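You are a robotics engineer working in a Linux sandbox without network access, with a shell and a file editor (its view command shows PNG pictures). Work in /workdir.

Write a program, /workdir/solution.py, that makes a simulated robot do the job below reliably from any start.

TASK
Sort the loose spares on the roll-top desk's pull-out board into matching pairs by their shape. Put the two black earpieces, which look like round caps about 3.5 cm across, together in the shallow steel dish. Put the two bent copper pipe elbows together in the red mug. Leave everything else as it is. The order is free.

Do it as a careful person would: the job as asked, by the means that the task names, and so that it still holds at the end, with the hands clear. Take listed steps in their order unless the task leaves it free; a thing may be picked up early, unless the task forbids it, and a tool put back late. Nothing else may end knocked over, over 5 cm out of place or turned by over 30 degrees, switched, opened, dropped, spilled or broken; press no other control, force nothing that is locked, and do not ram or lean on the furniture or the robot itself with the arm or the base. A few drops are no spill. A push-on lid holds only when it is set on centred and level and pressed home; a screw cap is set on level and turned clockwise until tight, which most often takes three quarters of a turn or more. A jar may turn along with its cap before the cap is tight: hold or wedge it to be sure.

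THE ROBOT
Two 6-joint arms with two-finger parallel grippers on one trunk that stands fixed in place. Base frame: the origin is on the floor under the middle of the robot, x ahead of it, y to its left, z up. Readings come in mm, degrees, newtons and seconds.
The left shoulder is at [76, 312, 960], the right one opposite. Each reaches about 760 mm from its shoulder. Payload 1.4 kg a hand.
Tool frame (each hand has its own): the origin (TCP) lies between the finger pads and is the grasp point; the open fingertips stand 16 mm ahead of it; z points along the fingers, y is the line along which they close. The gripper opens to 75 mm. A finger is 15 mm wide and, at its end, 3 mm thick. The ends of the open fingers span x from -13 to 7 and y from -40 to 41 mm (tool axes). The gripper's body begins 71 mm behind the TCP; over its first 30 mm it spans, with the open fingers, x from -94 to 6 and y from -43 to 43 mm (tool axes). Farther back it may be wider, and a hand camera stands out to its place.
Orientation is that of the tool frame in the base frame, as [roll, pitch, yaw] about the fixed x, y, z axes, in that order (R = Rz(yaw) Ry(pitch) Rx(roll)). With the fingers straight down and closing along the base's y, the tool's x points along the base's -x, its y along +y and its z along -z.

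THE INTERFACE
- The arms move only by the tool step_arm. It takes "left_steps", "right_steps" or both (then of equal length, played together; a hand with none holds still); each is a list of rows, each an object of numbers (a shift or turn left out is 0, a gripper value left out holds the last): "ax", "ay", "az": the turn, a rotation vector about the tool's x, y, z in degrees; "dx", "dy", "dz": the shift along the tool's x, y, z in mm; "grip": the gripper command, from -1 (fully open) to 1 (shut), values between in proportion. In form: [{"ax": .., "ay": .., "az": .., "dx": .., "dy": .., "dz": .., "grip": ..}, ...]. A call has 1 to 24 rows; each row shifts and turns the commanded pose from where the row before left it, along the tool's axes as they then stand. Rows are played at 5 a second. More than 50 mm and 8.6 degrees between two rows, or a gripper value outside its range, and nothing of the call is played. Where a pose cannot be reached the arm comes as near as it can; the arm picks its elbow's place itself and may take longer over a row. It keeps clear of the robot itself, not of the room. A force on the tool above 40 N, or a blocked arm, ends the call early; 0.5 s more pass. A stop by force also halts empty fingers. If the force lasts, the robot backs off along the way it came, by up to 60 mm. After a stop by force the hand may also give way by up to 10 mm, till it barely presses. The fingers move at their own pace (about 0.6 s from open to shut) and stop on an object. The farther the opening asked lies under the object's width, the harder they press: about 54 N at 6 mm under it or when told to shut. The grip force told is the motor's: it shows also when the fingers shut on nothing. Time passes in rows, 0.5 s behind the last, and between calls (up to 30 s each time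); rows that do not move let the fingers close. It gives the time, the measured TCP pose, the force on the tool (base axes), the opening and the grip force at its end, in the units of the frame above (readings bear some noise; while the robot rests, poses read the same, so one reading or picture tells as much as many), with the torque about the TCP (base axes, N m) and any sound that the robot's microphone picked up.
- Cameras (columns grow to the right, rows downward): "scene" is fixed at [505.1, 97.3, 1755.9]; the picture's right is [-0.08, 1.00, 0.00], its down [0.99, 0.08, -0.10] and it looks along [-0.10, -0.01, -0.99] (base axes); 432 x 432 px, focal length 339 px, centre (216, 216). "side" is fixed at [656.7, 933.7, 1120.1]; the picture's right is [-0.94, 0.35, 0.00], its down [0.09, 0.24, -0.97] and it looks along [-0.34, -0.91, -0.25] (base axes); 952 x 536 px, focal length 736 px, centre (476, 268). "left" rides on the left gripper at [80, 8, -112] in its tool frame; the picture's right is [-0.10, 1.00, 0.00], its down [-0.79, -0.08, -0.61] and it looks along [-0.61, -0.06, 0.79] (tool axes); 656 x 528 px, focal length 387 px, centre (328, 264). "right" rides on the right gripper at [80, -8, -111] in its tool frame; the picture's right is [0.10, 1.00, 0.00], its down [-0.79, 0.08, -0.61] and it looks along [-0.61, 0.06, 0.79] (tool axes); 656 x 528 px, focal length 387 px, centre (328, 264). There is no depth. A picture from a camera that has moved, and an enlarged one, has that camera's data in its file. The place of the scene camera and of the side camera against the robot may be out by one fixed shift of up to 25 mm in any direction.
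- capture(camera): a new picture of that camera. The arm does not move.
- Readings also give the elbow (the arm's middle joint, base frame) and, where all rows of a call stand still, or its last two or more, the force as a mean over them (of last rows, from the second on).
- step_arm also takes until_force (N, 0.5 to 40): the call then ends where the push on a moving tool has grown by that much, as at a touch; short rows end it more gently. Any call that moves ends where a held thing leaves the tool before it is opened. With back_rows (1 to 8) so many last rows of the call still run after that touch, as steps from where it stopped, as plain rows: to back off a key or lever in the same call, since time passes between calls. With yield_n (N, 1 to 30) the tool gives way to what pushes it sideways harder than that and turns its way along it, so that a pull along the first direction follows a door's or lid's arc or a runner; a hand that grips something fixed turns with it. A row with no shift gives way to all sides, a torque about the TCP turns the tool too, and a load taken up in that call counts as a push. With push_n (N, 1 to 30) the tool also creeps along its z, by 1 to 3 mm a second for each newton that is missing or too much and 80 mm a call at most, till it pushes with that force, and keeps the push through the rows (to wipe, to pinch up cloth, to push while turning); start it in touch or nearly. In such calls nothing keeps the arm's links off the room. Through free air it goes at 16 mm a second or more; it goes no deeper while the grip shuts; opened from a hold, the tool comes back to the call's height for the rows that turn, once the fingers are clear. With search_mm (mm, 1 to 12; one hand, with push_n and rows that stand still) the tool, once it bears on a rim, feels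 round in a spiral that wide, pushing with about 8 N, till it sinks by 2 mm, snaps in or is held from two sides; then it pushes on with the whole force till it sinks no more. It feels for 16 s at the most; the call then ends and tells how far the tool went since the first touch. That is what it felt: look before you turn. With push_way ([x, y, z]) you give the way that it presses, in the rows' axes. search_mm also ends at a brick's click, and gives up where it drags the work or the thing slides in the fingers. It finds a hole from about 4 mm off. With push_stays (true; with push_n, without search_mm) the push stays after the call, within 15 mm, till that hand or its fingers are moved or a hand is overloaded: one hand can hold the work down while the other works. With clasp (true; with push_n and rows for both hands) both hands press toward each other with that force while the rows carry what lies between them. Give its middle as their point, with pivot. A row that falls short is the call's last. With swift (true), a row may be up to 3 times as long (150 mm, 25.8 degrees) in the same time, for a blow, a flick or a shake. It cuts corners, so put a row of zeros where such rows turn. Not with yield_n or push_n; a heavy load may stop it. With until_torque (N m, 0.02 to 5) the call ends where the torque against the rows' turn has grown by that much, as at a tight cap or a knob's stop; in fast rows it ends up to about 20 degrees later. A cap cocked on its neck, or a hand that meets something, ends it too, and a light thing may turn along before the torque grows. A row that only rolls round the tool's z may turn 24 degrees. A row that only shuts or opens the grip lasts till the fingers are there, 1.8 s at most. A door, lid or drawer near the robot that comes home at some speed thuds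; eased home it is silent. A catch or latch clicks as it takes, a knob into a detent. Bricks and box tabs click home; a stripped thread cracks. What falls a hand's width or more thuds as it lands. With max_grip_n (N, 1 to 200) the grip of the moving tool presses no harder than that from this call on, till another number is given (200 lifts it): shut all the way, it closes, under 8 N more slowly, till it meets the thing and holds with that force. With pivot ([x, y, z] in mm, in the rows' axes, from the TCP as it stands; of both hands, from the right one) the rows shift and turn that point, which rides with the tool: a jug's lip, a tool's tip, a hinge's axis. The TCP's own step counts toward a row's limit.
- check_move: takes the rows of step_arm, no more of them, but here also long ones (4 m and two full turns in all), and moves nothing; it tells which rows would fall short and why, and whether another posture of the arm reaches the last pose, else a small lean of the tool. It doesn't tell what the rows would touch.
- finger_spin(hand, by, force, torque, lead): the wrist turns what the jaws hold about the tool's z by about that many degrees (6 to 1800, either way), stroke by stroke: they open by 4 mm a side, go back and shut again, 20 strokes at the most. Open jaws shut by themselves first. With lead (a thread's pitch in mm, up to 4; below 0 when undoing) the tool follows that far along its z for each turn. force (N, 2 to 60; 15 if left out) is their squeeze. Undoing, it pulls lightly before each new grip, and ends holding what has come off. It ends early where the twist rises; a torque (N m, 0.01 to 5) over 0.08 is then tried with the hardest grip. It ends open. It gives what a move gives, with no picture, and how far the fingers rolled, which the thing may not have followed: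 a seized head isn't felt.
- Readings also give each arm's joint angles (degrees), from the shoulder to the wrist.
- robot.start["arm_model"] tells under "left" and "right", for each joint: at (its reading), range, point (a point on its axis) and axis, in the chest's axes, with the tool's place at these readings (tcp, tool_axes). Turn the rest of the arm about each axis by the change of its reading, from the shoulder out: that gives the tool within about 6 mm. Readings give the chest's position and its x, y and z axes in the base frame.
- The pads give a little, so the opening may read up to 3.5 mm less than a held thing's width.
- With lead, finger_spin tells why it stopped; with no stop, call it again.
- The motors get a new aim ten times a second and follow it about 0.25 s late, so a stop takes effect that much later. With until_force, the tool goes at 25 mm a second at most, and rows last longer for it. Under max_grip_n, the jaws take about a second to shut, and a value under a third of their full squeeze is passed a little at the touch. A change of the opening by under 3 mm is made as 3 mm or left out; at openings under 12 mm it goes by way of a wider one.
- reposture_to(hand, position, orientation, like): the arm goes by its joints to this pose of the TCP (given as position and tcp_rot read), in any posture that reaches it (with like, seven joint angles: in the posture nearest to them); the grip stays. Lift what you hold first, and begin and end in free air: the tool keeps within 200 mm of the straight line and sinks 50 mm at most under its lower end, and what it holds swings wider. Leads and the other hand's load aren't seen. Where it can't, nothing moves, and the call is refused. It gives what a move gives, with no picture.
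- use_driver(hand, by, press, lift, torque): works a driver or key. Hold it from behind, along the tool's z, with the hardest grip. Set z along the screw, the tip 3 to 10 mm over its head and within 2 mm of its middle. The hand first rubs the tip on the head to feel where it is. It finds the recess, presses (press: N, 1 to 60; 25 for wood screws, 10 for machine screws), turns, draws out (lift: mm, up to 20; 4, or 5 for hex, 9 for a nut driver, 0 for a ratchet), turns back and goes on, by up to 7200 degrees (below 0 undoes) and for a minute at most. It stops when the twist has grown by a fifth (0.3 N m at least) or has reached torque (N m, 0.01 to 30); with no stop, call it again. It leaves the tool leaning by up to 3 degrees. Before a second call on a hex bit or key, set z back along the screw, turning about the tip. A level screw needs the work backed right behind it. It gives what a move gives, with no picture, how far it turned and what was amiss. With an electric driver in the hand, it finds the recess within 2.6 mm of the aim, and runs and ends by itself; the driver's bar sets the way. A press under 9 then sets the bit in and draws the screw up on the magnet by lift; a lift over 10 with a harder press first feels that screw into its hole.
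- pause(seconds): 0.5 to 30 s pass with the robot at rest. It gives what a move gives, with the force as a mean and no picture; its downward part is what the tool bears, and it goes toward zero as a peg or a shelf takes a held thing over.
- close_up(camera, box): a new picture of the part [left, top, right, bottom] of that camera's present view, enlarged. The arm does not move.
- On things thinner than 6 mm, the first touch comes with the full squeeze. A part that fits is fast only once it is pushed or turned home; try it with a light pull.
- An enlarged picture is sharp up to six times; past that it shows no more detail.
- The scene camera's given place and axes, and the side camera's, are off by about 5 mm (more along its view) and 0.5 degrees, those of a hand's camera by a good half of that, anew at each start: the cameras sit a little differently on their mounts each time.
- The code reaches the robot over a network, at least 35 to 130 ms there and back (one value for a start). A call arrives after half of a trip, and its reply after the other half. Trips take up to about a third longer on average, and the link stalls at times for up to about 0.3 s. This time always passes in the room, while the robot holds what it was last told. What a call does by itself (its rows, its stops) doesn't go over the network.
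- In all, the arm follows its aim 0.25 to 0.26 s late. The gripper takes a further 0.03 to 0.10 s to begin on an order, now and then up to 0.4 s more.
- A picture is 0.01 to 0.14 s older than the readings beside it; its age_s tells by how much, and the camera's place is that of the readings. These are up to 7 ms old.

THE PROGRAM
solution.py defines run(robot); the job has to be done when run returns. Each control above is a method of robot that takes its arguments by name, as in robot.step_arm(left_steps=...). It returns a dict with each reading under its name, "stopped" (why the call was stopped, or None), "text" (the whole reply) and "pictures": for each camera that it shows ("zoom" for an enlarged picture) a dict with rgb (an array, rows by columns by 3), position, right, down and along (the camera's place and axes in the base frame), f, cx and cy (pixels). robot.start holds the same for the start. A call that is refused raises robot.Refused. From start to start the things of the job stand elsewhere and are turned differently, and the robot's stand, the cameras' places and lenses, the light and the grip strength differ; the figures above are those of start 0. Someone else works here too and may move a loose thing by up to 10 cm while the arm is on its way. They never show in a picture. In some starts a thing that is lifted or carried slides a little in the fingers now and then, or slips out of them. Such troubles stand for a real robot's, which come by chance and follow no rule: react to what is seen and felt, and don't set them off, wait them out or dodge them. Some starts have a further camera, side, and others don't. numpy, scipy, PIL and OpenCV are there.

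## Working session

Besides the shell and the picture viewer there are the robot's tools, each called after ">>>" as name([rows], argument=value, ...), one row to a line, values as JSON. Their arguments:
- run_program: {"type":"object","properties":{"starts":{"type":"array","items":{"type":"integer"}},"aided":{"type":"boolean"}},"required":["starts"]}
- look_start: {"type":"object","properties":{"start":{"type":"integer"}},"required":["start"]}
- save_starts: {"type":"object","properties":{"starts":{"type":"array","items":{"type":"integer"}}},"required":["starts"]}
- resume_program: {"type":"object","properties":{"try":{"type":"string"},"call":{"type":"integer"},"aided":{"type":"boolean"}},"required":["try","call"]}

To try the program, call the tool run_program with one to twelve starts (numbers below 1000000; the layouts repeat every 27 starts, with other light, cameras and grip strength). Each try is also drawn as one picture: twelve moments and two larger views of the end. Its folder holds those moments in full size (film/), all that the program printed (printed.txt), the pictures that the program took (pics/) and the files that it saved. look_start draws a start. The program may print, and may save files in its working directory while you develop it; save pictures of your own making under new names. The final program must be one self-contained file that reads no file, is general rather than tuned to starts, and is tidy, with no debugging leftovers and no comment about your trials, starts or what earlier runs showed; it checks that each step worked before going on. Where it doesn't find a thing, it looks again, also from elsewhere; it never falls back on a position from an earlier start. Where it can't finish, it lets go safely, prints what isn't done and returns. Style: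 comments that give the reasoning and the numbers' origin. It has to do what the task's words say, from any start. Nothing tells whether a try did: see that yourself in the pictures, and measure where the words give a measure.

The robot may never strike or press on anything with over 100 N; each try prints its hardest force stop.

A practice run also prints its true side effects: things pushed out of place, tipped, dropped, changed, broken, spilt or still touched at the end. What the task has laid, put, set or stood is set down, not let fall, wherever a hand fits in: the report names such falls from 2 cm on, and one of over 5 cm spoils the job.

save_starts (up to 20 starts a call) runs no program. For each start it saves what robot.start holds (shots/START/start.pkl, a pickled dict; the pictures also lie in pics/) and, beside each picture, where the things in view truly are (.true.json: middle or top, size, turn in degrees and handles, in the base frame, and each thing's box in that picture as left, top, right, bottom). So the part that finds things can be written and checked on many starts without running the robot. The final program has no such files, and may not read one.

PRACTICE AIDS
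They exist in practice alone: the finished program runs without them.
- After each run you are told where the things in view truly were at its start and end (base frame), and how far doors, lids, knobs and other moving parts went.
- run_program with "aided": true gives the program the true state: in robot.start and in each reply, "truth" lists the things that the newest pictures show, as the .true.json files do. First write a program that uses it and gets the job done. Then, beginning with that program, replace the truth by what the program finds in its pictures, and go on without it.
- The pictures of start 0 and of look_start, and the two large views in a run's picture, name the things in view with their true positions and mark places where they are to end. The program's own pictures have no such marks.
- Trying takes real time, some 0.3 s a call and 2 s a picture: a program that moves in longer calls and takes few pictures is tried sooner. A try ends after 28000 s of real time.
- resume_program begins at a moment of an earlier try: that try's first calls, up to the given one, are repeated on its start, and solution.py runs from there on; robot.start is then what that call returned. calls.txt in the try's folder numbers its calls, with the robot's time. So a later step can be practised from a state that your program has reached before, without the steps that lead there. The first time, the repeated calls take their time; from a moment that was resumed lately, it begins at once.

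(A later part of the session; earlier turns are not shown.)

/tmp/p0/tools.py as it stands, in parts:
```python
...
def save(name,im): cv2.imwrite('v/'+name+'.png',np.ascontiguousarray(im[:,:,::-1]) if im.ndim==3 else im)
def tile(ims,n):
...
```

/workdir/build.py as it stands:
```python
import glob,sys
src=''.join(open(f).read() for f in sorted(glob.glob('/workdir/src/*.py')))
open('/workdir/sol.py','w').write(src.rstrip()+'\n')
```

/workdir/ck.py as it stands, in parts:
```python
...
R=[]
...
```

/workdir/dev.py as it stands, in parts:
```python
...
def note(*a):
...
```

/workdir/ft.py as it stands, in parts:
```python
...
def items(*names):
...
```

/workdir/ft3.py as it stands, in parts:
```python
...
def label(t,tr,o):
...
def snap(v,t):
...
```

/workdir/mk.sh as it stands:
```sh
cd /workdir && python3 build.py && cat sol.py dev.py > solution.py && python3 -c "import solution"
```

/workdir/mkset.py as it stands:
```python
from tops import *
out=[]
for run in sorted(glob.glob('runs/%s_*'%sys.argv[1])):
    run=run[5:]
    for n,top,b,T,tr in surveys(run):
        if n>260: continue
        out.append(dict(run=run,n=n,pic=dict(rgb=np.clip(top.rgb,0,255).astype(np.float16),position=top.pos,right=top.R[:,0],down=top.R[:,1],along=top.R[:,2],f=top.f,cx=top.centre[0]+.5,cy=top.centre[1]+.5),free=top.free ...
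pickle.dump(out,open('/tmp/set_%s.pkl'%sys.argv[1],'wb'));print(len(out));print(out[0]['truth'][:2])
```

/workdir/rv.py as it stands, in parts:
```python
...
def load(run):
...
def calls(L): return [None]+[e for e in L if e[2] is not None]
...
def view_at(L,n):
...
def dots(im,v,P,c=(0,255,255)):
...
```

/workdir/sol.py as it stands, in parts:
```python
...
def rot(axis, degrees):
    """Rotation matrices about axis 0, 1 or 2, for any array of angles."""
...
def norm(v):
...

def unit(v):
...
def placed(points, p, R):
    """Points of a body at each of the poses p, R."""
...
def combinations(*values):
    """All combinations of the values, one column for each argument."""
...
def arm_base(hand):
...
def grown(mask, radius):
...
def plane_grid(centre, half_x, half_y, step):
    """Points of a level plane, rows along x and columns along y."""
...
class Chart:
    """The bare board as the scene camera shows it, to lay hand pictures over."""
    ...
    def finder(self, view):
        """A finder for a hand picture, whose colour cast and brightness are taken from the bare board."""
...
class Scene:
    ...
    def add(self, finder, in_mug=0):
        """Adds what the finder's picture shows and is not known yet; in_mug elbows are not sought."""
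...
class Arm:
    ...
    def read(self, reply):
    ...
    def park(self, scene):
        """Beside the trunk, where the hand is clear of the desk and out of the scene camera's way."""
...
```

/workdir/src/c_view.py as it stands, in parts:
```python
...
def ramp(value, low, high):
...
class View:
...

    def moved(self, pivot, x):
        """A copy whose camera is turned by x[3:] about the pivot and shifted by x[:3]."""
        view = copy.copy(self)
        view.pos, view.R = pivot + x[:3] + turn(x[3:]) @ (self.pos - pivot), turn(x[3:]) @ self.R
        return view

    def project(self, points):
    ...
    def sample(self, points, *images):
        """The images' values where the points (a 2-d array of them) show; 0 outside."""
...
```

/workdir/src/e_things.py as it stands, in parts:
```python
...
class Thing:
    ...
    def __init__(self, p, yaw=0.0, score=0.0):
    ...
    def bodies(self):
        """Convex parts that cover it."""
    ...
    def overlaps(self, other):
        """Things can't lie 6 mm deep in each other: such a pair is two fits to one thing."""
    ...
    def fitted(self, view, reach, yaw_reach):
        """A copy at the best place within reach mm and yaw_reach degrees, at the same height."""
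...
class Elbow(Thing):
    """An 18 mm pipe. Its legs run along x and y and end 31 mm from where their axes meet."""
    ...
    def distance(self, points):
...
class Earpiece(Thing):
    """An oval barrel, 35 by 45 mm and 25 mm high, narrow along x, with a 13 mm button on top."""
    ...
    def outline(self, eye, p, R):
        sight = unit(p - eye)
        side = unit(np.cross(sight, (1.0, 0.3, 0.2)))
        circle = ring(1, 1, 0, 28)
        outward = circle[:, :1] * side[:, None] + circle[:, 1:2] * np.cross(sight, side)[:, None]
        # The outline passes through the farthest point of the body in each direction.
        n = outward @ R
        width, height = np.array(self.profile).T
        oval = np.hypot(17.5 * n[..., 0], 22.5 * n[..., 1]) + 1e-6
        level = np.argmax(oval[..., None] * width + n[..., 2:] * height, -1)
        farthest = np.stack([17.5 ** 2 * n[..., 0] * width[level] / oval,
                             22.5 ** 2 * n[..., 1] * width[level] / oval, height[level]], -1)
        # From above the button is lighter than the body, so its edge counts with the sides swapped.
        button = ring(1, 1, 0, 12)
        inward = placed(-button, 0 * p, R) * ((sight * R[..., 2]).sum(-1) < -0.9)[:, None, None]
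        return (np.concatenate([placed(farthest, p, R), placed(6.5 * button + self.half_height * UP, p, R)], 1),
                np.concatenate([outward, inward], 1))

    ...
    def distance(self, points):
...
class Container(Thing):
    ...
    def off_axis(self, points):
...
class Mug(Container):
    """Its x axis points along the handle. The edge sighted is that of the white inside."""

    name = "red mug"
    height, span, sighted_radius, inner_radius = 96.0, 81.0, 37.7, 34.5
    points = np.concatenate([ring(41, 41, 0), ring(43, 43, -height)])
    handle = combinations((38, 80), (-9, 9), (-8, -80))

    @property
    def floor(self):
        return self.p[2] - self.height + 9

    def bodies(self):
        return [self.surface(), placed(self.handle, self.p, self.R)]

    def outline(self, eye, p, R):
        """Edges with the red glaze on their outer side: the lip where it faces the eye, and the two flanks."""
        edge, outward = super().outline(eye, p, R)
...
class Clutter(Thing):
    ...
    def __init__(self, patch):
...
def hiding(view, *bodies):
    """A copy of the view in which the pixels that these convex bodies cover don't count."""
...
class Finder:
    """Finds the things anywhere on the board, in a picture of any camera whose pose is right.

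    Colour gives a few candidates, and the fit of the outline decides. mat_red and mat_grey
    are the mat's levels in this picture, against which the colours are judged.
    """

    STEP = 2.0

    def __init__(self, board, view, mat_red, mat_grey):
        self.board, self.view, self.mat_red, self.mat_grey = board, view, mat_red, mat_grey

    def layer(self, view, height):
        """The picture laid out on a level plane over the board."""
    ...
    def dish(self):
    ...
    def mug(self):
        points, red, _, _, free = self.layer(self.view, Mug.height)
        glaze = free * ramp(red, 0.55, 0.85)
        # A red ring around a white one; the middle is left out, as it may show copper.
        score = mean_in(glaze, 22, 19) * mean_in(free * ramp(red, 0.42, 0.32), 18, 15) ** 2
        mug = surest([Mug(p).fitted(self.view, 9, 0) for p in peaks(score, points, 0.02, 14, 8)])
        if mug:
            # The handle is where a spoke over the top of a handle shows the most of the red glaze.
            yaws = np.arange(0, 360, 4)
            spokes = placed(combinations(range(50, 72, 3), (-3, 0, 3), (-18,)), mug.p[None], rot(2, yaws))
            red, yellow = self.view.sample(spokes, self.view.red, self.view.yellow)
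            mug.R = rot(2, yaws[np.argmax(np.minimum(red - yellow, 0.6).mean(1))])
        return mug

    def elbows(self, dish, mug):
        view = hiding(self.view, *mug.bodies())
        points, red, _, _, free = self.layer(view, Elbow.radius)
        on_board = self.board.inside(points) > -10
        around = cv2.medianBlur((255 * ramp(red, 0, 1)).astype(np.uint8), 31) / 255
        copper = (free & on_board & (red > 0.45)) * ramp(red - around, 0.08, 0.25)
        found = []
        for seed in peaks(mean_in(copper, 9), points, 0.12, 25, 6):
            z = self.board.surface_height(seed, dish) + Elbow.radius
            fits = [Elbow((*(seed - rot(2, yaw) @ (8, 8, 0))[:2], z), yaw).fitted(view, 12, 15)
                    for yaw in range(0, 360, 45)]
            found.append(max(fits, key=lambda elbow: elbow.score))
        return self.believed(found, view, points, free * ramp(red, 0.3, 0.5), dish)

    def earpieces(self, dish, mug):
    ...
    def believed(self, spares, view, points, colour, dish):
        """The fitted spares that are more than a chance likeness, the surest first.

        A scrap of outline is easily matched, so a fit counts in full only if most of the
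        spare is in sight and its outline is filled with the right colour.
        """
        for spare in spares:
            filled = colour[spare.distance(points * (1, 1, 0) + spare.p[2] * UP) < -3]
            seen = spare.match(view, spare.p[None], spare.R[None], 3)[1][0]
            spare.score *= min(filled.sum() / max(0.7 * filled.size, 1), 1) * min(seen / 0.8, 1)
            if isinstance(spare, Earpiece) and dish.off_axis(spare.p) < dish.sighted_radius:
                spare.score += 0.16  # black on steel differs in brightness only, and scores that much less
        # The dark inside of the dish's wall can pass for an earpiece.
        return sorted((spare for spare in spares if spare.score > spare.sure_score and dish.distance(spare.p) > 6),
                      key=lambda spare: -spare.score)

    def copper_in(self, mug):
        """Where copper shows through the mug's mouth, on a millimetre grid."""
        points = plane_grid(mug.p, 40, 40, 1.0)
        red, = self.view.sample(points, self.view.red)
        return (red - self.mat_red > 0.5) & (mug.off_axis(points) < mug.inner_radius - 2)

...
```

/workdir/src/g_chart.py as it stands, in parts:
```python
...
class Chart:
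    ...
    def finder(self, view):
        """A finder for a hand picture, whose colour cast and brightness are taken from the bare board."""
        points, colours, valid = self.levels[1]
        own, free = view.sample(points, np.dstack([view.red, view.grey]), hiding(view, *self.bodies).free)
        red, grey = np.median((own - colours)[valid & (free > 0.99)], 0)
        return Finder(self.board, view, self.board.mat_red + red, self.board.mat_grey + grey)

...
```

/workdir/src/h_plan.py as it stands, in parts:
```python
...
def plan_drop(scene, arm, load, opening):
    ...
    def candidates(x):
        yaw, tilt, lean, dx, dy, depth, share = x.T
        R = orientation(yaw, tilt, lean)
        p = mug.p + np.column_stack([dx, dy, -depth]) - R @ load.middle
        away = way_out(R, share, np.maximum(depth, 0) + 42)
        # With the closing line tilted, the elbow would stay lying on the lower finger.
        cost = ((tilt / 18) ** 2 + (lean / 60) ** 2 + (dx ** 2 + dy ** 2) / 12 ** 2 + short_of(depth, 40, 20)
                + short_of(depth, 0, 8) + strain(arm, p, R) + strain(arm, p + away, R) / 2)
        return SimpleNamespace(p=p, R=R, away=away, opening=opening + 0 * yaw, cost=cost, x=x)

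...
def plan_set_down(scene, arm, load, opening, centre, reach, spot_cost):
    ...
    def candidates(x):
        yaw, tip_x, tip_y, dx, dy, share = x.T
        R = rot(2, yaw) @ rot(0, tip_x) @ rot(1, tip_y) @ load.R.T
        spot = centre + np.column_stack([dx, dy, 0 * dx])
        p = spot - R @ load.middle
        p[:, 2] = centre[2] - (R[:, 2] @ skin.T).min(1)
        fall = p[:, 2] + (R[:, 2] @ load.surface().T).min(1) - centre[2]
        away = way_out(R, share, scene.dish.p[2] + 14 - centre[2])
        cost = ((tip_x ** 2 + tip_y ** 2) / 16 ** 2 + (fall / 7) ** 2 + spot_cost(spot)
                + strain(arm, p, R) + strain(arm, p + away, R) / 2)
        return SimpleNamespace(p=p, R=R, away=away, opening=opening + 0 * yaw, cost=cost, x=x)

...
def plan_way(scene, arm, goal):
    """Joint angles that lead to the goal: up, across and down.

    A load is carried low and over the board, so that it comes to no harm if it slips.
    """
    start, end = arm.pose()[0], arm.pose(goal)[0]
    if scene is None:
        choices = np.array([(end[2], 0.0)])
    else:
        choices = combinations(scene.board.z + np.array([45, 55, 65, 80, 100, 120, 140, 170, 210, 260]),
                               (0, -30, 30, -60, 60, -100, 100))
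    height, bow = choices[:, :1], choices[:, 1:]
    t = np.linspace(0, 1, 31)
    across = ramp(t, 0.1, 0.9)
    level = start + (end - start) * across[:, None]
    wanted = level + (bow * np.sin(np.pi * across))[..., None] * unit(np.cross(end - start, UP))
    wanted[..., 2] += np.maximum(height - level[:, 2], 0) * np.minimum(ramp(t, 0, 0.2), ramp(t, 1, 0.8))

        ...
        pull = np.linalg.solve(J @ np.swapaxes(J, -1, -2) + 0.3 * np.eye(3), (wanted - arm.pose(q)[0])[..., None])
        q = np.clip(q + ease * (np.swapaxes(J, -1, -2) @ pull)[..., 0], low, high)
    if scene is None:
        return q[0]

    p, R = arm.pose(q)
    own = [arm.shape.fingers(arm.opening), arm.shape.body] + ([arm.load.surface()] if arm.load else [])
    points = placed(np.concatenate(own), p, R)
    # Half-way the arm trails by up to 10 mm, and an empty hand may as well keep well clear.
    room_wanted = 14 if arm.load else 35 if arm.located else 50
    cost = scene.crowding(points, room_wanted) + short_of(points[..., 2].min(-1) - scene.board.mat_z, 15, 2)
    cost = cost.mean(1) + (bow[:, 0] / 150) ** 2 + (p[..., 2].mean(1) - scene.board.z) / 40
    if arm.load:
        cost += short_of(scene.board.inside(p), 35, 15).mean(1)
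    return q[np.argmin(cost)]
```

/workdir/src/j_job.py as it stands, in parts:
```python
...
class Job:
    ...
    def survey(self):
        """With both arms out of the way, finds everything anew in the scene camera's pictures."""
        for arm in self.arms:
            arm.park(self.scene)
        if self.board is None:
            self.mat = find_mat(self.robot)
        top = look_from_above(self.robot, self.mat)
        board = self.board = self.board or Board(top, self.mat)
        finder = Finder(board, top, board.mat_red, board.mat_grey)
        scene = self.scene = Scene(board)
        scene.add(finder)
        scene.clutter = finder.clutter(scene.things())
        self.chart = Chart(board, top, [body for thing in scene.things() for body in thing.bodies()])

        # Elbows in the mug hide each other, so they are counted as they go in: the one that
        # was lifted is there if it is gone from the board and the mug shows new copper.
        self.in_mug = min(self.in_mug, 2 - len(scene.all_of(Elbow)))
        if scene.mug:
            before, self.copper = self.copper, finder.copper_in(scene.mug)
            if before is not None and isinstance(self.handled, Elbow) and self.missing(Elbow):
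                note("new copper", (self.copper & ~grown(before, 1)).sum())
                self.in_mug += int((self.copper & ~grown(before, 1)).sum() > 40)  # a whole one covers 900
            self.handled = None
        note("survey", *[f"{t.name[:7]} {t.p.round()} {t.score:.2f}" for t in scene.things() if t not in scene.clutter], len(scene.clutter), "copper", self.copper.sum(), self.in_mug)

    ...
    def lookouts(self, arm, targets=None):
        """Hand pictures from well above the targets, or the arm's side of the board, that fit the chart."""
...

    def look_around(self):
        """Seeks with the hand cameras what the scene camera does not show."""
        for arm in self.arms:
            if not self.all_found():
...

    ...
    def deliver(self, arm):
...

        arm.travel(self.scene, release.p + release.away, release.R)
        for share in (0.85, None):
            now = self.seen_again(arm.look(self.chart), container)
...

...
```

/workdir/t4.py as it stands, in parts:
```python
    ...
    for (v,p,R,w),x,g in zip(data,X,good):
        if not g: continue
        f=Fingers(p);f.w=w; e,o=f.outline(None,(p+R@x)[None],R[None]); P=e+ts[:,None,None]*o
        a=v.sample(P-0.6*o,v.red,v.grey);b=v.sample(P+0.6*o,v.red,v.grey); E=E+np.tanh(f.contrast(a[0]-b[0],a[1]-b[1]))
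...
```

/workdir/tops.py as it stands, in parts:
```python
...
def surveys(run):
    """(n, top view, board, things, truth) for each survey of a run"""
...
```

View /workdir/v/a.png

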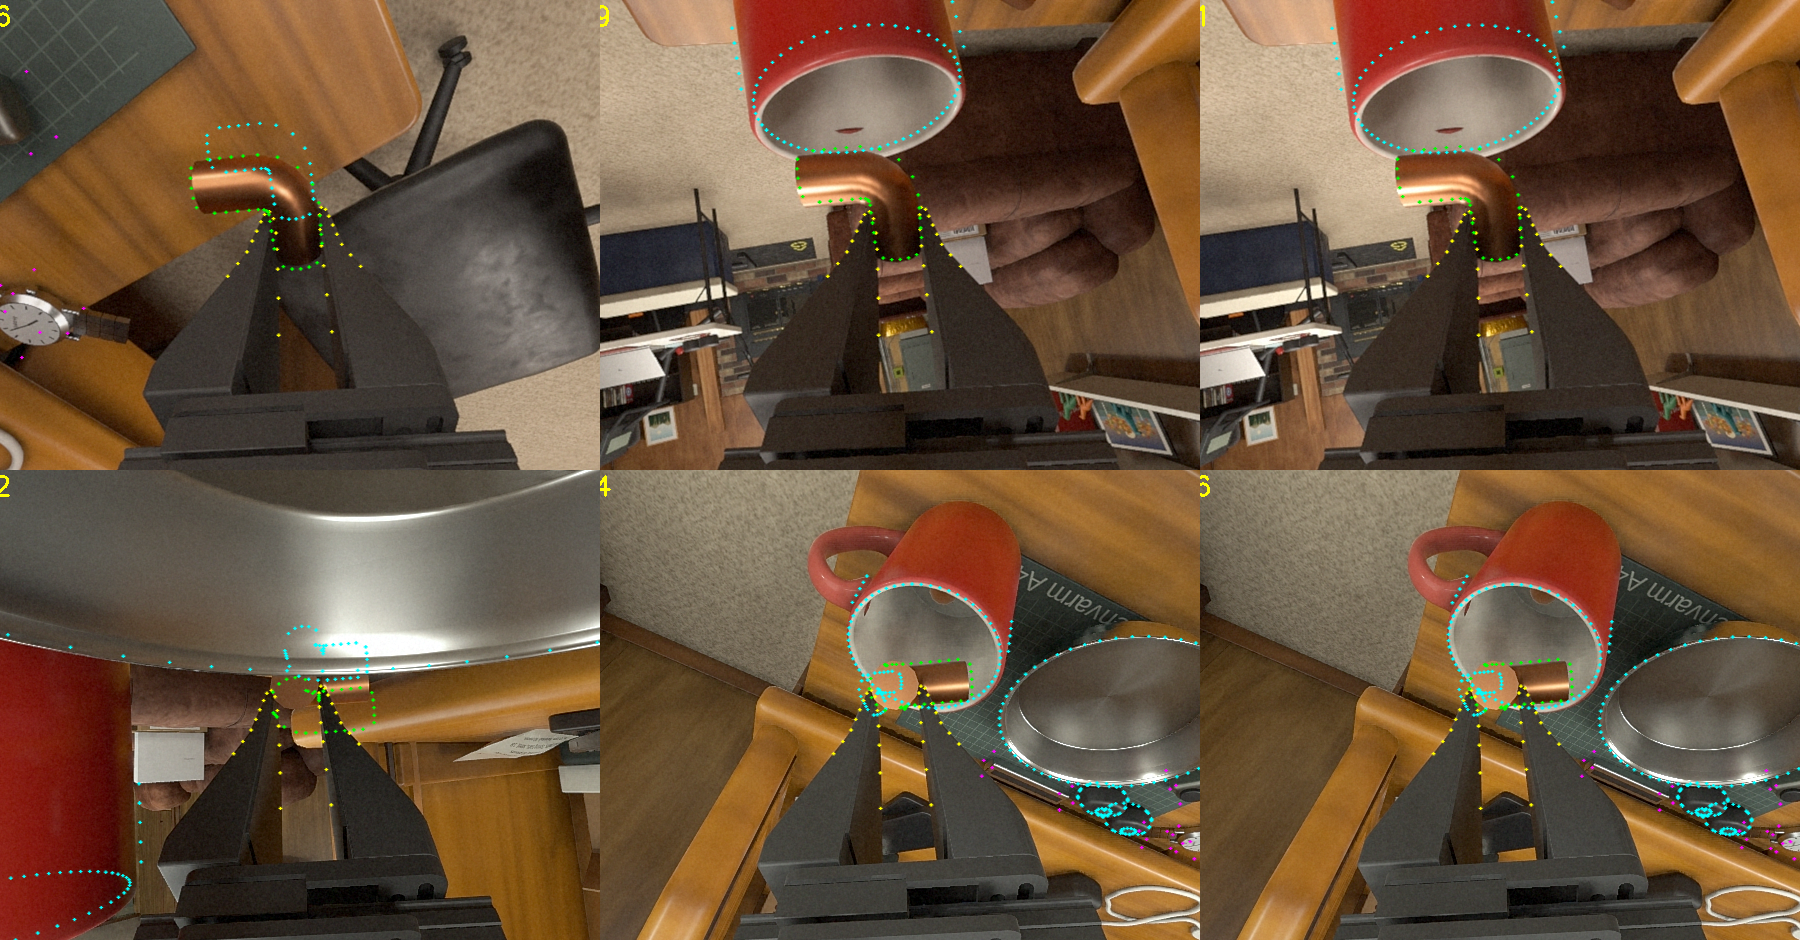

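```bash
cd /workdir && cat > sub.py <<'E'
def sub(f,*pairs):
    f='/workdir/src/'+f
    s=open(f).read()
    for a,b in pairs:
        assert s.count(a)==1,(f,a,s.count(a))
        s=s.replace(a,b)
    open(f,'w').write(s)
E
python3 - <<'E'
from sub import sub
sub('e_things.py',
('''            # The handle is where a spoke over the top of a handle shows the most of the red glaze.
            yaws = np.arange(0, 360, 4)
            spokes = placed(combinations(range(50, 72, 3), (-3, 0, 3), (-18,)), mug.p[None], rot(2, yaws))
            red, yellow = self.view.sample(spokes, self.view.red, self.view.yellow)
            mug.R = rot(2, yaws[np.argmax(np.minimum(red - yellow, 0.6).mean(1))])
''','''            # The handle is where its loop shows the most glaze beside the mug's own body.
            view, yaws = hiding(self.view, placed(mug.points * (1.1, 1.1, 1), mug.p, mug.R)), np.arange(0, 360, 4)
            glaze, = view.sample(placed(mug.loop, mug.p[None], rot(2, yaws)), view.glaze() * view.free)
            mug.R = rot(2, yaws[np.argmax(glaze.sum(1))])
'''),
('''    handle = combinations((38, 80), (-9, 9), (-8, -80))
''','''    handle = combinations((38, 80), (-9, 9), (-8, -80))
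    loop = np.array([(x, y, z) for x, z in ((47, -18), (54, -17), (61, -19), (67, -24), (71, -32), (72, -42), (69, -53),
                                            (63, -63), (55, -71), (47, -76)) for y in (-4, 0, 4)])
'''),
('.sum(-1) < -0.9)[:, None, None]','.sum(-1) < -0.8)[:, None, None]'))
sub('c_view.py',('''    def moved(self, pivot, x):''','''    def glaze(self):
        """1 where the picture shows the mug's red, which has less yellow in it than wood or copper."""
        return ramp(self.red - self.yellow, 0.35, 0.6)

    def moved(self, pivot, x):'''))
E
python3 build.py; python3 mkset.py 013 | head -1; cat > ft7.py <<'E'
from ft import *
ims=[];err=[];done=set()
for d,v,b in items('011','012','013'):
    if d['run'] in done: continue
    done.add(d['run'])
    F=Finder(b,v,b.mat_red,b.mat_grey);g=F.mug();ty=[x['yaw'] for x in d['truth'] if x['name']=='mug'][0]
    im=np.clip(v.rgb,0,255).astype(np.uint8).copy();dots(im,v,placed(g.loop,g.p,g.R));u=v.project(g.p).astype(int)
    ims.append(cv2.resize(np.pad(im,((170,170),(170,170),(0,0)))[u[1]:u[1]+340,u[0]:u[0]+340],(270,270),interpolation=cv2.INTER_AREA))
    err.append(round((g.yaw-ty+180)%360-180))
print(err);save('a',tile(ims,7))
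E
python3 ft7.py; python3 ck.py
```

```text
62
[2, -3, 0, -2, -2, -2, 0, 0, 2, -2, -2, -2, 1, 2, 0, -2, -1, -1, -2, 2, -2, 2, 2, -2, 2, -4]
012_start0 0.86>0.86 0.93>0.90 0.95>0.95 0.97>0.97
012_start1 0.80>0.80 0.79>0.79 0.96>0.96 0.96>0.96
012_start10 0.88>0.88 0.90>0.89 0.94>0.94 0.97>0.96
012_start2 0.27>0.27 0.76>0.76 0.84>0.84 0.94>0.94 0.93>0.91
012_start20 0.90>0.90 0.91>0.91 0.95>0.95 0.98>0.98
012_start24 0.70>0.70 0.85>0.80 0.91>0.91 0.95>0.95
012_start26 0.92>0.92 0.92>0.92 0.94>0.94 0.94>0.94
012_start3 0.88>0.82 0.89>0.90 0.95>0.95 0.93>0.93
012_start4 0.66>0.66 0.83>0.85 0.94>0.94 0.94>0.93
012_start5 0.82>0.82 0.89>0.86 0.96>0.96 0.98>0.97
012_start6 0.30>0.90 0.82>0.82 0.89>0.81 0.95>0.95 0.97>0.96
012_start8 0.84>0.84 0.89>0.85 0.93>0.93 0.96>0.94
011_start7 0.87>0.87 0.91>0.90 0.92>0.92 0.97>0.96
011_start9 0.86>0.81 0.92>0.92 0.95>0.95 0.97>0.96
```

View /workdir/v/a.png

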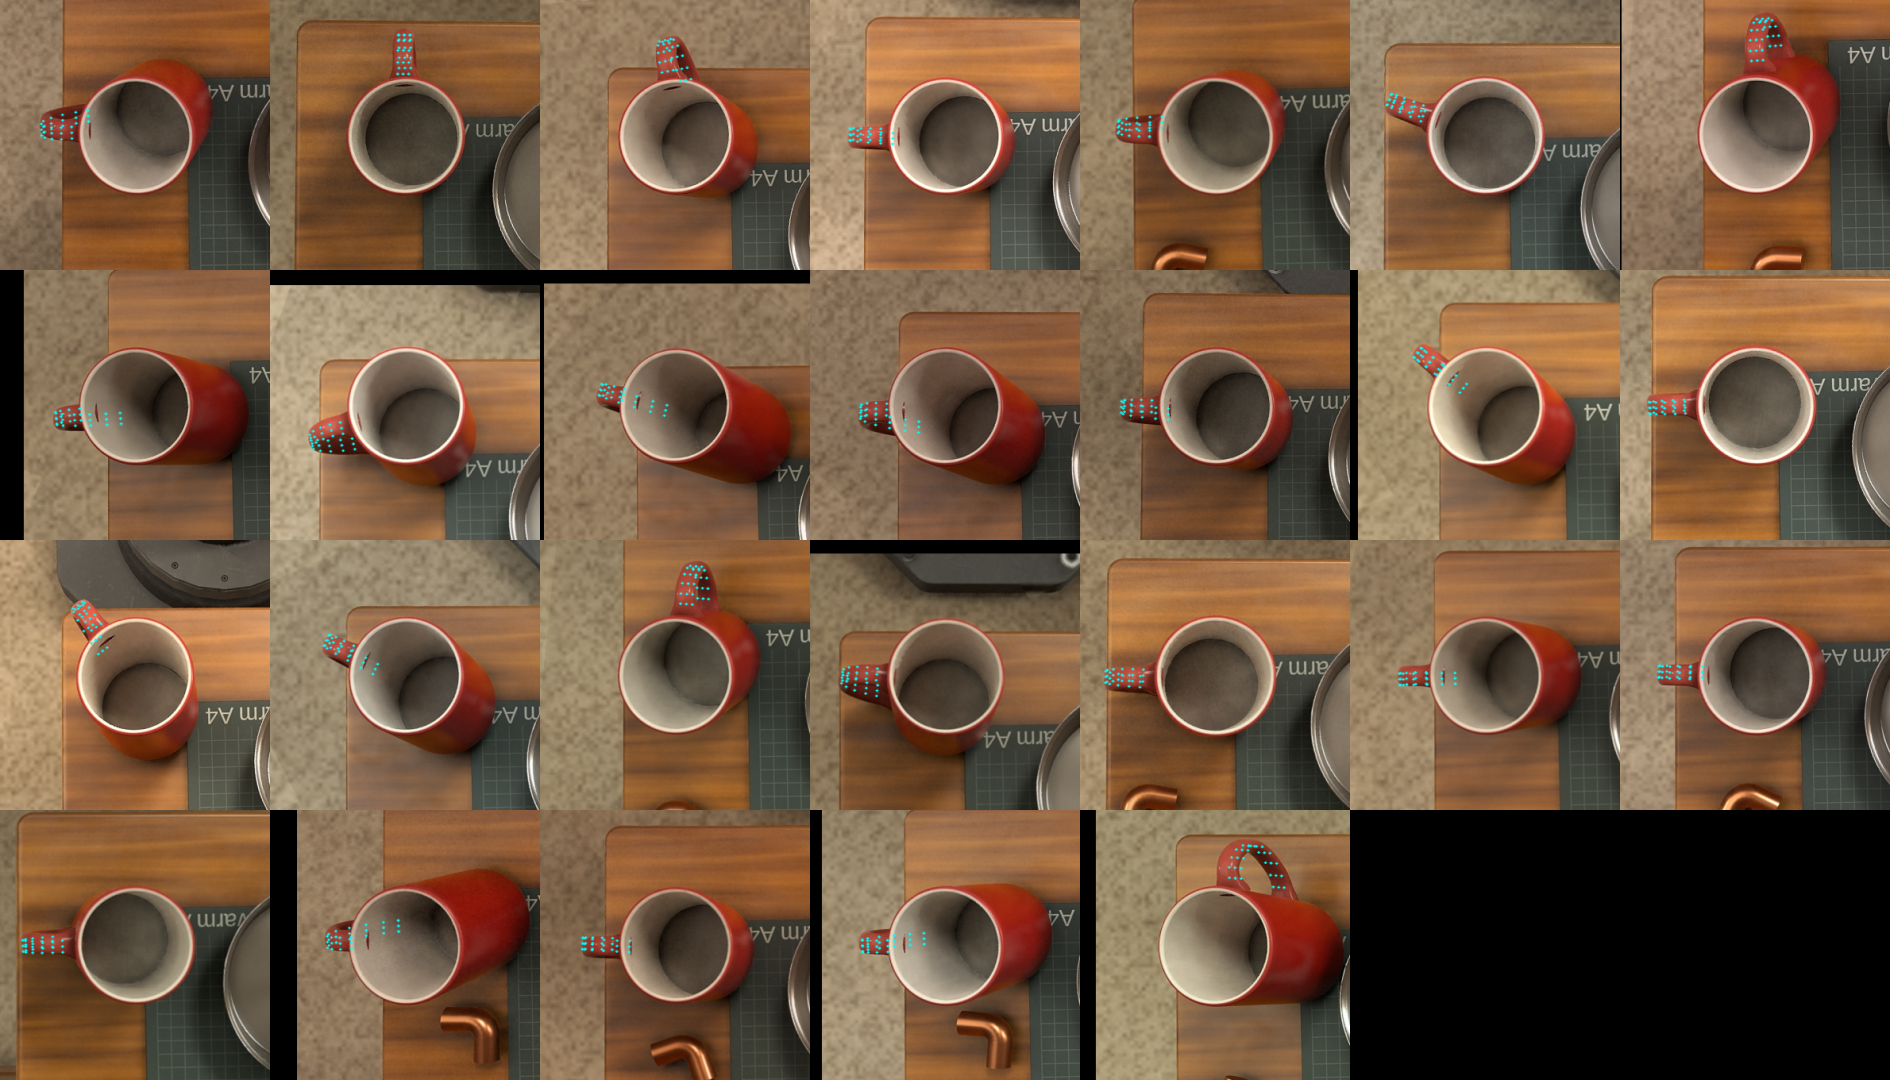

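```bash
cd /workdir && python3 - <<'E'
from sub import sub
sub('e_things.py',
('''            # The handle is where its loop shows the most glaze beside the mug's own body.
''','''            # The handle is where its loop shows the most glaze beside the mug's own body, or
            # else where the body would hide it.
'''),
("view.glaze() * view.free)","np.where(view.free > 0, view.glaze(), np.float32(0.25)))"),
('''        return self.believed(found, view, points, free * ramp(red, 0.3, 0.5), dish)
''','''        glaze, = view.sample(points, view.glaze())
        return self.believed(found, view, points, free * ramp(red, 0.3, 0.5) * (1 - glaze), dish)
'''))
E
python3 build.py; python3 ft7.py; cat > ft8.py <<'E'
from ft import *
from tops import surveys
from multiprocessing import Pool
def hand(run):
    st,L=load(run);C=calls(L);R=[];S={n:(tp,b,T,tr) for n,tp,b,T,tr in surveys(run)};ch={}
    for e in L:
        if e[0]=='look' and not e[1]['load'] and e[1]['n']<260:
            n=e[1]['n'];m=max(x for x in S if x<=n);tp,b,T,tr=S[m];g=[t for t in T if isinstance(t,Mug)]
            if not g or e[1]['pose'][0][2]<b.z+130: continue
            g=g[0];v,k=view_at(L,n);sl=np.degrees(np.arccos(unit(v.pos-g.p)[2]))
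            if sl>32: continue
            if m not in ch: ch={m:Chart(b,tp,[x for t in T for x in t.bodies()])}
            F=ch[m].finder(v);c=F.copper_in(g);P=plane_grid(g.p,40,40,1.0);fr,=v.sample(P,v.free)
            mm=[x for x in tr if x['name']=='mug'][0];k=sum(norm(np.array(x['centre'][:2])-mm['centre'][:2])<48 for x in tr if 'elbow' in x['name'])
            h=v.pos[2]-g.p[2];sc=((h+70)/h)**2
            R.append((k,int((c&(fr>.99)).sum()*sc),round(sl),round(float(fr.mean()),2),round(h),run+':%d'%n))
    return R
if __name__=='__main__':
    with Pool(2) as P: R=sum(P.map(hand,[r[5:] for r in sorted(glob.glob('runs/01[23]_*'))],1),[])
    for r in sorted(R): print(r)
E
python3 ft8.py; python3 ft5.py 011 012 013
```

```text
[2, -3, 0, -2, -2, -2, 0, 0, 2, -2, -2, -2, 1, 2, 0, -2, -1, -1, -2, 2, -2, 2, 2, -2, 2, -4]
(np.int64(1), 86, 31, 0.81, 195, '012_start5:60')
(np.int64(1), 247, 31, 0.89, 192, '013_start23:44')
(np.int64(1), 494, 31, 0.72, 198, '012_start20:58')
(np.int64(1), 562, 20, 0.7, 193, '012_start3:48')
(np.int64(1), 590, 30, 0.69, 197, '013_start14:48')
(np.int64(1), 629, 14, 0.98, 204, '013_start13:46')
(np.int64(1), 645, 31, 0.79, 193, '013_start15:48')
(np.int64(1), 649, 24, 0.82, 180, '012_start10:47')
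(np.int64(1), 681, 10, 0.97, 217, '013_start19:43')
(np.int64(1), 692, 28, 0.83, 196, '013_start22:48')
(np.int64(1), 750, 23, 0.71, 191, '012_start26:49')
(np.int64(1), 753, 8, 1.0, 212, '012_start20:56')
(np.int64(1), 816, 12, 0.97, 206, '013_start22:46')
(np.int64(1), 821, 18, 0.84, 211, '013_start12:46')
(np.int64(1), 830, 18, 0.83, 201, '013_start11:43')
(np.int64(1), 843, 14, 0.91, 198, '013_start21:45')
(np.int64(1), 862, 7, 0.98, 218, '013_start15:46')
(np.int64(1), 869, 14, 0.87, 206, '012_start0:45')
(np.int64(1), 871, 6, 1.0, 205, '012_start10:44')
(np.int64(1), 877, 14, 0.82, 208, '012_start26:47')
(np.int64(1), 888, 4, 0.98, 215, '012_start5:58')
(np.int64(1), 894, 12, 0.98, 210, '012_start24:44')
(np.int64(1), 897, 13, 0.95, 209, '012_start4:47')
(np.int64(1), 901, 11, 1.0, 209, '012_start6:46')
(np.int64(1), 928, 16, 0.84, 200, '013_start14:46')
(np.int64(1), 933, 9, 0.98, 206, '013_start23:42')
(np.int64(1), 945, 15, 0.86, 206, '012_start2:44')
(np.int64(1), 956, 10, 0.96, 205, '013_start16:44')
(np.int64(1), 997, 13, 0.91, 203, '013_start17:54')
(np.int64(2), 833, 32, 0.91, 191, '013_start23:146')
(np.int64(2), 1107, 27, 0.81, 198, '013_start23:139')
(np.int64(2), 1297, 22, 0.57, 191, '013_start23:148')
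(np.int64(2), 1545, 10, 0.8, 198, '012_start4:247')
(np.int64(2), 1676, 9, 0.86, 194, '013_start23:143')multiprocessing.pool.RemoteTraceback: 
"""
Traceback (most recent call last):
  File "/workdir/ft5.py", line 11, in top
    C=F.elbows(di,g)+F.earpieces(di,g);used=[]
      ~~~~~~~~^^^^^^
  File "/workdir/sol.py", line 778, in elbows
    view = hiding(self.view, *mug.bodies())
                              ^^^^^^^^^^
AttributeError: 'NoneType' object has no attribute 'bodies'
"""

The above exception was the direct cause of the following exception:

Traceback (most recent call last):
  File "/workdir/ft5.py", line 23, in <module>
    with Pool(2) as P: R=sum(P.map(top,sys.argv[1:],1),[])
                             ~~~~~^^^^^^^^^^^^^^^^^^^^
AttributeError: 'NoneType' object has no attribute 'bodies'
```

```bash
cd /workdir && python3 - <<'E'
from sub import sub
sub('e_things.py',
('''        red, = self.view.sample(points, self.view.red)
        return (red - self.mat_red > 0.5) & (mug.off_axis(points) < mug.inner_radius - 2)''',
'''        red, free = self.view.sample(points, self.view.red, self.view.free)
        return (red - self.mat_red > 0.5) & (free > 0.99) & (mug.off_axis(points) < mug.inner_radius - 2)'''))
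sub('j_job.py',
("""                self.in_mug += int((self.copper & ~grown(before, 1)).sum() > 40)  # a whole one covers 900
""","""                if (self.copper & ~grown(before, 1)).sum() > 40:
                    self.in_mug += 1
                else:
                    self.look_into_mug()
"""),
('''    def look_around(self):''','''    def look_into_mug(self):
        """Looks for one more elbow from straight above: the mug's wall can hide it from the scene camera."""
        mug = self.scene.mug
        arm = min(self.arms, key=lambda arm: norm(arm_base(arm.hand) - mug.p))
        for view in self.lookouts(arm, [np.append(mug.p[:2], mug.floor)]):
            # They lie 70 mm under the rim. There one covers 600 to 1000 square mm, and two 1300 or more.
            area = self.chart.finder(view).copper_in(mug).sum() * (1 + 70 / (view.pos[2] - mug.p[2])) ** 2
            note("in mug", area)
            self.in_mug += int(area > (200, 1150)[self.in_mug])
        arm.park(self.scene)

    def look_around(self):'''),
("for share in (0.85, None):","for share in (0.7, None):"))
sub('h_plan.py',
("np.maximum(depth, 0) + 42)","np.maximum(depth, 0) + 56)"),
("scene.dish.p[2] + 14 - centre[2])","scene.dish.p[2] + 25 - centre[2])"),
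('''    # Half-way the arm trails by up to 10 mm, and an empty hand may as well keep well clear.
    room_wanted = 14 if arm.load else 35 if arm.located else 50
''','''    # On its way the arm sags by up to 15 mm, and its errors change by up to 8 mm.
    room_wanted = 32 if arm.load else 40 if arm.located else 55
'''),
("np.array([45, 55, 65, 80, 100, 120, 140, 170, 210, 260])","np.array([55, 70, 85, 100, 120, 140, 160, 180, 210, 260])"),
("scene.board.mat_z, 15, 2)","scene.board.mat_z, 20, 2)"),
("A load is carried low and over the board,","A load is carried over the board and no higher than need be,"),
(" so that it comes to no harm if it slips.\n"," in case it slips.\n"))
s=open('ft5.py').read().replace("    o=off","    if not g: continue\n    o=off");open('ft5.py','w').write(s)
E
python3 build.py; cat > ft9.py <<'E'
"""hand-view detection"""
from ft import *
from tops import surveys
from ft3 import snap,label
from multiprocessing import Pool
sol.Elbow.sure_score=sol.Earpiece.sure_score=0.4
def hand(run):
    st,L=load(run);C=calls(L);R=[];S={n:(tp,b,T) for n,tp,b,T,tr in surveys(run)};ch={}
    tp,b,T=S[min(S)];di=[t for t in T if isinstance(t,Dish)][0];o=di.p-[x for x in st['truth'] if 'dish' in x['name']][0]['centre']
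    for e in L:
        if e[0]=='look' and not e[1]['load'] and e[1]['pose'][0][2]>b.z+140 and e[1]['n']<250:
            n=e[1]['n'];v,k=view_at(L,n);m=max(x for x in S if x<=n);tp,b,T=S[m]
            if m not in ch:
                F=Finder(b,tp,b.mat_red,b.mat_grey);ch={m:(Chart(b,tp,[x for t in T for x in t.bodies()]),F.dish(),F.mug())}
            c,di,g=ch[m]
            if not g: continue
            F=c.finder(v);tr=C[n][2]['truth']+C[m-6][2]['truth'];kept=[]
            for t in F.elbows(di,g)+F.earpieces(di,g):
                if any(t.overlaps(u) for u in kept): continue
                kept.append(t);R.append((t.name,label(t,tr,o),t.score,t.fitted(hiding(tp,*g.bodies()),3,0).score,run+':%d'%n,snap(v,t)))
    return R
if __name__=='__main__':
    with Pool(2) as P: R=sum(P.map(hand,[r[5:] for r in sorted(glob.glob('runs/01[23]_*'))],1),[])
    ims=[]
    for nm in('copper elbow','earpiece'):
        T=[r for r in R if r[0]==nm and r[1]<6];F=sorted([r for r in R if r[0]==nm and r[1]>=6],key=lambda r:-r[2])
        print(nm,len(T),np.percentile([r[2] for r in T],[5,25,50]),np.percentile([r[3] for r in T],[0,5,25,50]),[('%.2f/%.2f'%r[2:4],r[4]) for r in F[:10]]);ims+=[r[5] for r in F[:10]]
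    save('a',tile(ims,10))
E
python3 ft9.py; python3 ft5.py 013; python3 ft9.py >/dev/null
```

```text
copper elbow 78 [0.6 0.7 0.8] [0.7 0.7 0.7 0.8] [('0.60/0.42', '012_start6:130'), ('0.57/0.41', '013_start14:46'), ('0.56/0.41', '012_start6:90'), ('0.56/0.39', '012_start5:187'), ('0.55/0.46', '012_start1:15'), ('0.52/0.29', '013_start23:137'), ('0.52/0.37', '012_start10:12'), ('0.52/0.44', '013_start15:15'), ('0.52/0.47', '012_start5:12'), ('0.52/0.43', '012_start24:14')]
earpiece 256 [0.7 0.8 0.9] [0.4 0.6 0.7 0.8] [('0.79/0.36', '012_start20:244'), ('0.76/0.28', '012_start20:216'), ('0.75/0.42', '012_start20:210'), ('0.69/0.56', '012_start20:212'), ('0.68/0.61', '012_start5:137'), ('0.68/0.36', '012_start6:198'), ('0.65/0.38', '013_start23:14'), ('0.65/0.52', '012_start10:243'), ('0.64/0.42', '012_start10:209'), ('0.63/0.32', '013_start22:15')]
copper elbow 37 [('0.68', '15:59'), ('0.72', '19:41'), ('0.73', '18:41'), ('0.73', '18:10'), ('0.74', '19:10'), ('0.74', '14:44'), ('0.74', '15:44'), ('0.74', '14:10'), ('0.74', '14:10'), ('0.74', '13:10')] [0.73, 0.79] 
   false [('0.47', '16:110'), ('0.47', '16:136'), ('0.47', '16:77'), ('0.47', '16:42'), ('0.47', '19:41')]
earpiece 86 [('0.78', '12:103'), ('0.80', '12:74'), ('0.80', '12:44'), ('0.80', '12:10'), ('0.80', '11:75'), ('0.80', '11:102'), ('0.80', '12:10'), ('0.80', '12:74'), ('0.81', '12:44'), ('0.81', '11:41')] [0.81, 0.87] 
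   false [('0.50', '23:129'), ('0.45', '21:42'), ('0.45', '21:42'), ('0.45', '23:10'), ('0.45', '23:40')]
earpiece* 34 [('0.80', '14:145'), ('0.82', '12:129'), ('0.82', '11:128'), ('0.87', '11:102'), ('0.87', '23:129'), ('0.88', '16:136'), ('0.88', '11:128'), ('0.88', '21:129'), ('0.88', '17:142'), ('0.88', '15:174')] [0.87, 0.93] 
   false [('0.36', '15:132')]
```

View /workdir/v/a.png

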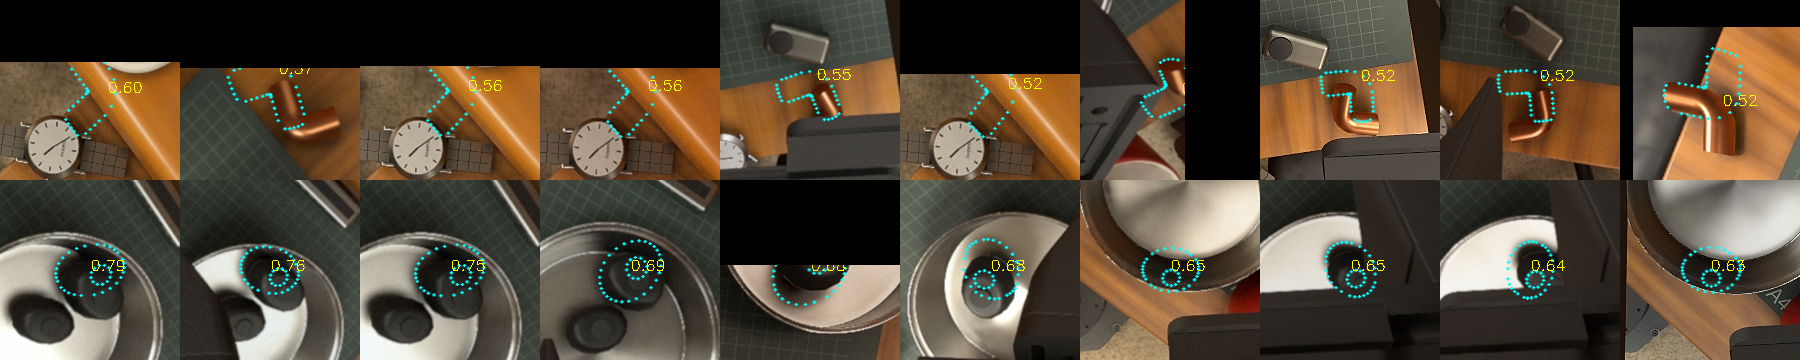

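```bash
cd /workdir && python3 - <<'E'
from sub import sub
sub('e_things.py',
('''    are the mat's levels in this picture, against which the colours are judged.
''','''    are the mat's levels in this picture, against which the colours are judged. A spare
    has to score higher than usual by the caution.
'''),
('''    def __init__(self, board, view, mat_red, mat_grey):
        self.board, self.view, self.mat_red, self.mat_grey = board, view, mat_red, mat_grey
''','''    def __init__(self, board, view, mat_red, mat_grey, caution=0.0):
        self.board, self.view, self.mat_red, self.mat_grey, self.caution = board, view, mat_red, mat_grey, caution
'''),
('''        return sorted((spare for spare in spares if spare.score > spare.sure_score and dish.distance(spare.p) > 6),
                      key=lambda spare: -spare.score)
''','''        sure = [spare for spare in spares if spare.score > spare.sure_score + self.caution and dish.distance(spare.p) > 6]
        return sorted(sure, key=lambda spare: -spare.score)
'''))
sub('g_chart.py',("self.board.mat_grey + grey)","self.board.mat_grey + grey, caution=0.08)"),
('''"""A finder for a hand picture, whose colour cast and brightness are taken from the bare board."""''','''"""A finder for a hand picture, with colour cast and brightness taken from the bare board.

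        Its slanting view holds more chance likenesses than that from above.
        """'''))
E
sh mk.sh; grep -v " reg " runs/013_start15/notes.txt | cut -c1-200 | tail -22; python3 - <<'E'
from rv import *
np.set_printoptions(precision=1,suppress=True,linewidth=200)
st,L=load('013_start15')
for e in L:
    if e[0]=='nudge' and 145<e[1]['n']<160: print(e[1]['n'],e[1]['before'],e[1]['after'],'dc',e[1]['dc'],'dq',e[1]['dq'],'q',e[1]['q'])
E
python3 rv.py 013_start15 $(grep "check earpiece" runs/013_start15/notes.txt | tail -2 | sed 's/\[\([0-9]*\)\].*/\1/') $(grep " load " runs/013_start15/notes.txt | tail -3 | head -1| sed 's/\[\([0-9]*\)\].*/\1/')
```

```text
[132] survey steel d [531.  39. 806.] 0.97 red mug [ 500. -108.  857.] 0.96 earpiec [566.  44. 790.] 0.98 earpiec [653. 177. 776.] 0.87 4 copper 1334 2
[132] grasp earpiece left 3.42 6.61 [  0.   -0.7  16.7   0.2 -51.9  -3.7   8.2   0.2  17.7]
[135] check earpiece 0.38 [-6.3 -3.4 -2. ] 1.60
[135] OVER the earpiece is not where it was
[143] survey steel d [531.  39. 806.] 0.97 red mug [ 500. -108.  857.] 0.96 earpiec [566.  44. 790.] 0.96 earpiec [652. 177. 776.] 0.88 4 copper 1333 2
[143] grasp earpiece left 4.45 6.26 [  0.   -0.1  13.2   4.  -51.7  -1.7   8.9   0.7  12.6]
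[146] check earpiece 0.39 [-2.3 -0.2 -1. ] -2.40
[147] mid 1.89
[148] check earpiece 0.30 [-3.8 -0.8 -0.7] 0.00
[154] miss 7.20 [-6.8  1.1  0.4]
[155] width 32.60 35
[158] load 32.60 0.99 1.00 [ 0.4 -0.   0.3] -1.50
[158] release 0.00 [  8.8  -0.1  -0.2 -11.3 -25.6   0.2]
[160] load 32.60 0.97 1.00 [ 0.4 -0.   0.3] -2.25
[160] check steel dish 0.84 [-6.3 -1.4  2.2] 0.00
[161] mid 2.23
[162] load 32.60 0.98 1.00 [ 0.8 -0.  -0.1] -2.25
[162] check steel dish 0.80 [-6.6 -1.   2.9] 0.00
[163] miss 1.32 [-1.2 -0.2  0.4]
[174] survey steel d [531.  39. 806.] 0.97 red mug [ 500. -108.  857.] 0.96 earpiec [566.  44. 790.] 0.97 earpiec [520.  13. 790.] 0.88 4 copper 1331 2
[174] REPORT []
[174] END wall 872 cpu 107
150 [ 7.6 -3.  -7.4  0.3 -2.1 -0.8] [ 7.5 -1.  -2.6  0.9 -1.9 -0.1] dc [ 0.3  0.8  0.  -2.9  0.  -0.7] dq [-0.1  0.9 -0.2 -0.8 -0.8 -0.2] q [  4.3  57.8  81.3  -6.   53.  -38.4]
151 [ 7.5 -1.  -2.6  0.9 -1.9 -0.1] [ 6.9 -1.9 -2.   0.4 -1.8 -0.5] dc [ 0.3 -0.1  0.  -0.5  1.1 -0. ] dq [ 0.2 -0.   0.1 -0.2  0.6  0.1] q [  4.5  57.8  81.4  -6.2  53.6 -38.4]
152 [ 6.9 -1.9 -2.   0.4 -1.8 -0.5] [ 7.  -1.3 -2.1  0.4 -1.8 -0.4] dc [ 0.1  0.1  0.  -0.5  0.   0.1] dq [ 0.1  0.  -0.   0.1 -0.  -0. ] q [  4.5  57.8  81.3  -6.2  53.5 -38.4]
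153 [ 7.  -1.3 -2.1  0.4 -1.8 -0.4] [ 6.6 -1.1 -2.3  0.4 -1.7 -0.5] dc [ 0.1  0.   0.  -0.2  0.   0. ] dq [ 0.   0.  -0.  -0.1  0.1  0.1] q [  4.6  57.8  81.3  -6.2  53.7 -38.3]
154 [ 6.6 -1.1 -2.3  0.4 -1.7 -0.5] [ 6.8 -1.1 -1.9  0.3 -1.8 -0.5] dc [ 0. -0.  0. -0.  0.  0.] dq [ 0.   0.  -0.   0.1  0.1 -0.1] q [  4.6  57.8  81.2  -6.1  53.7 -38.4]
```

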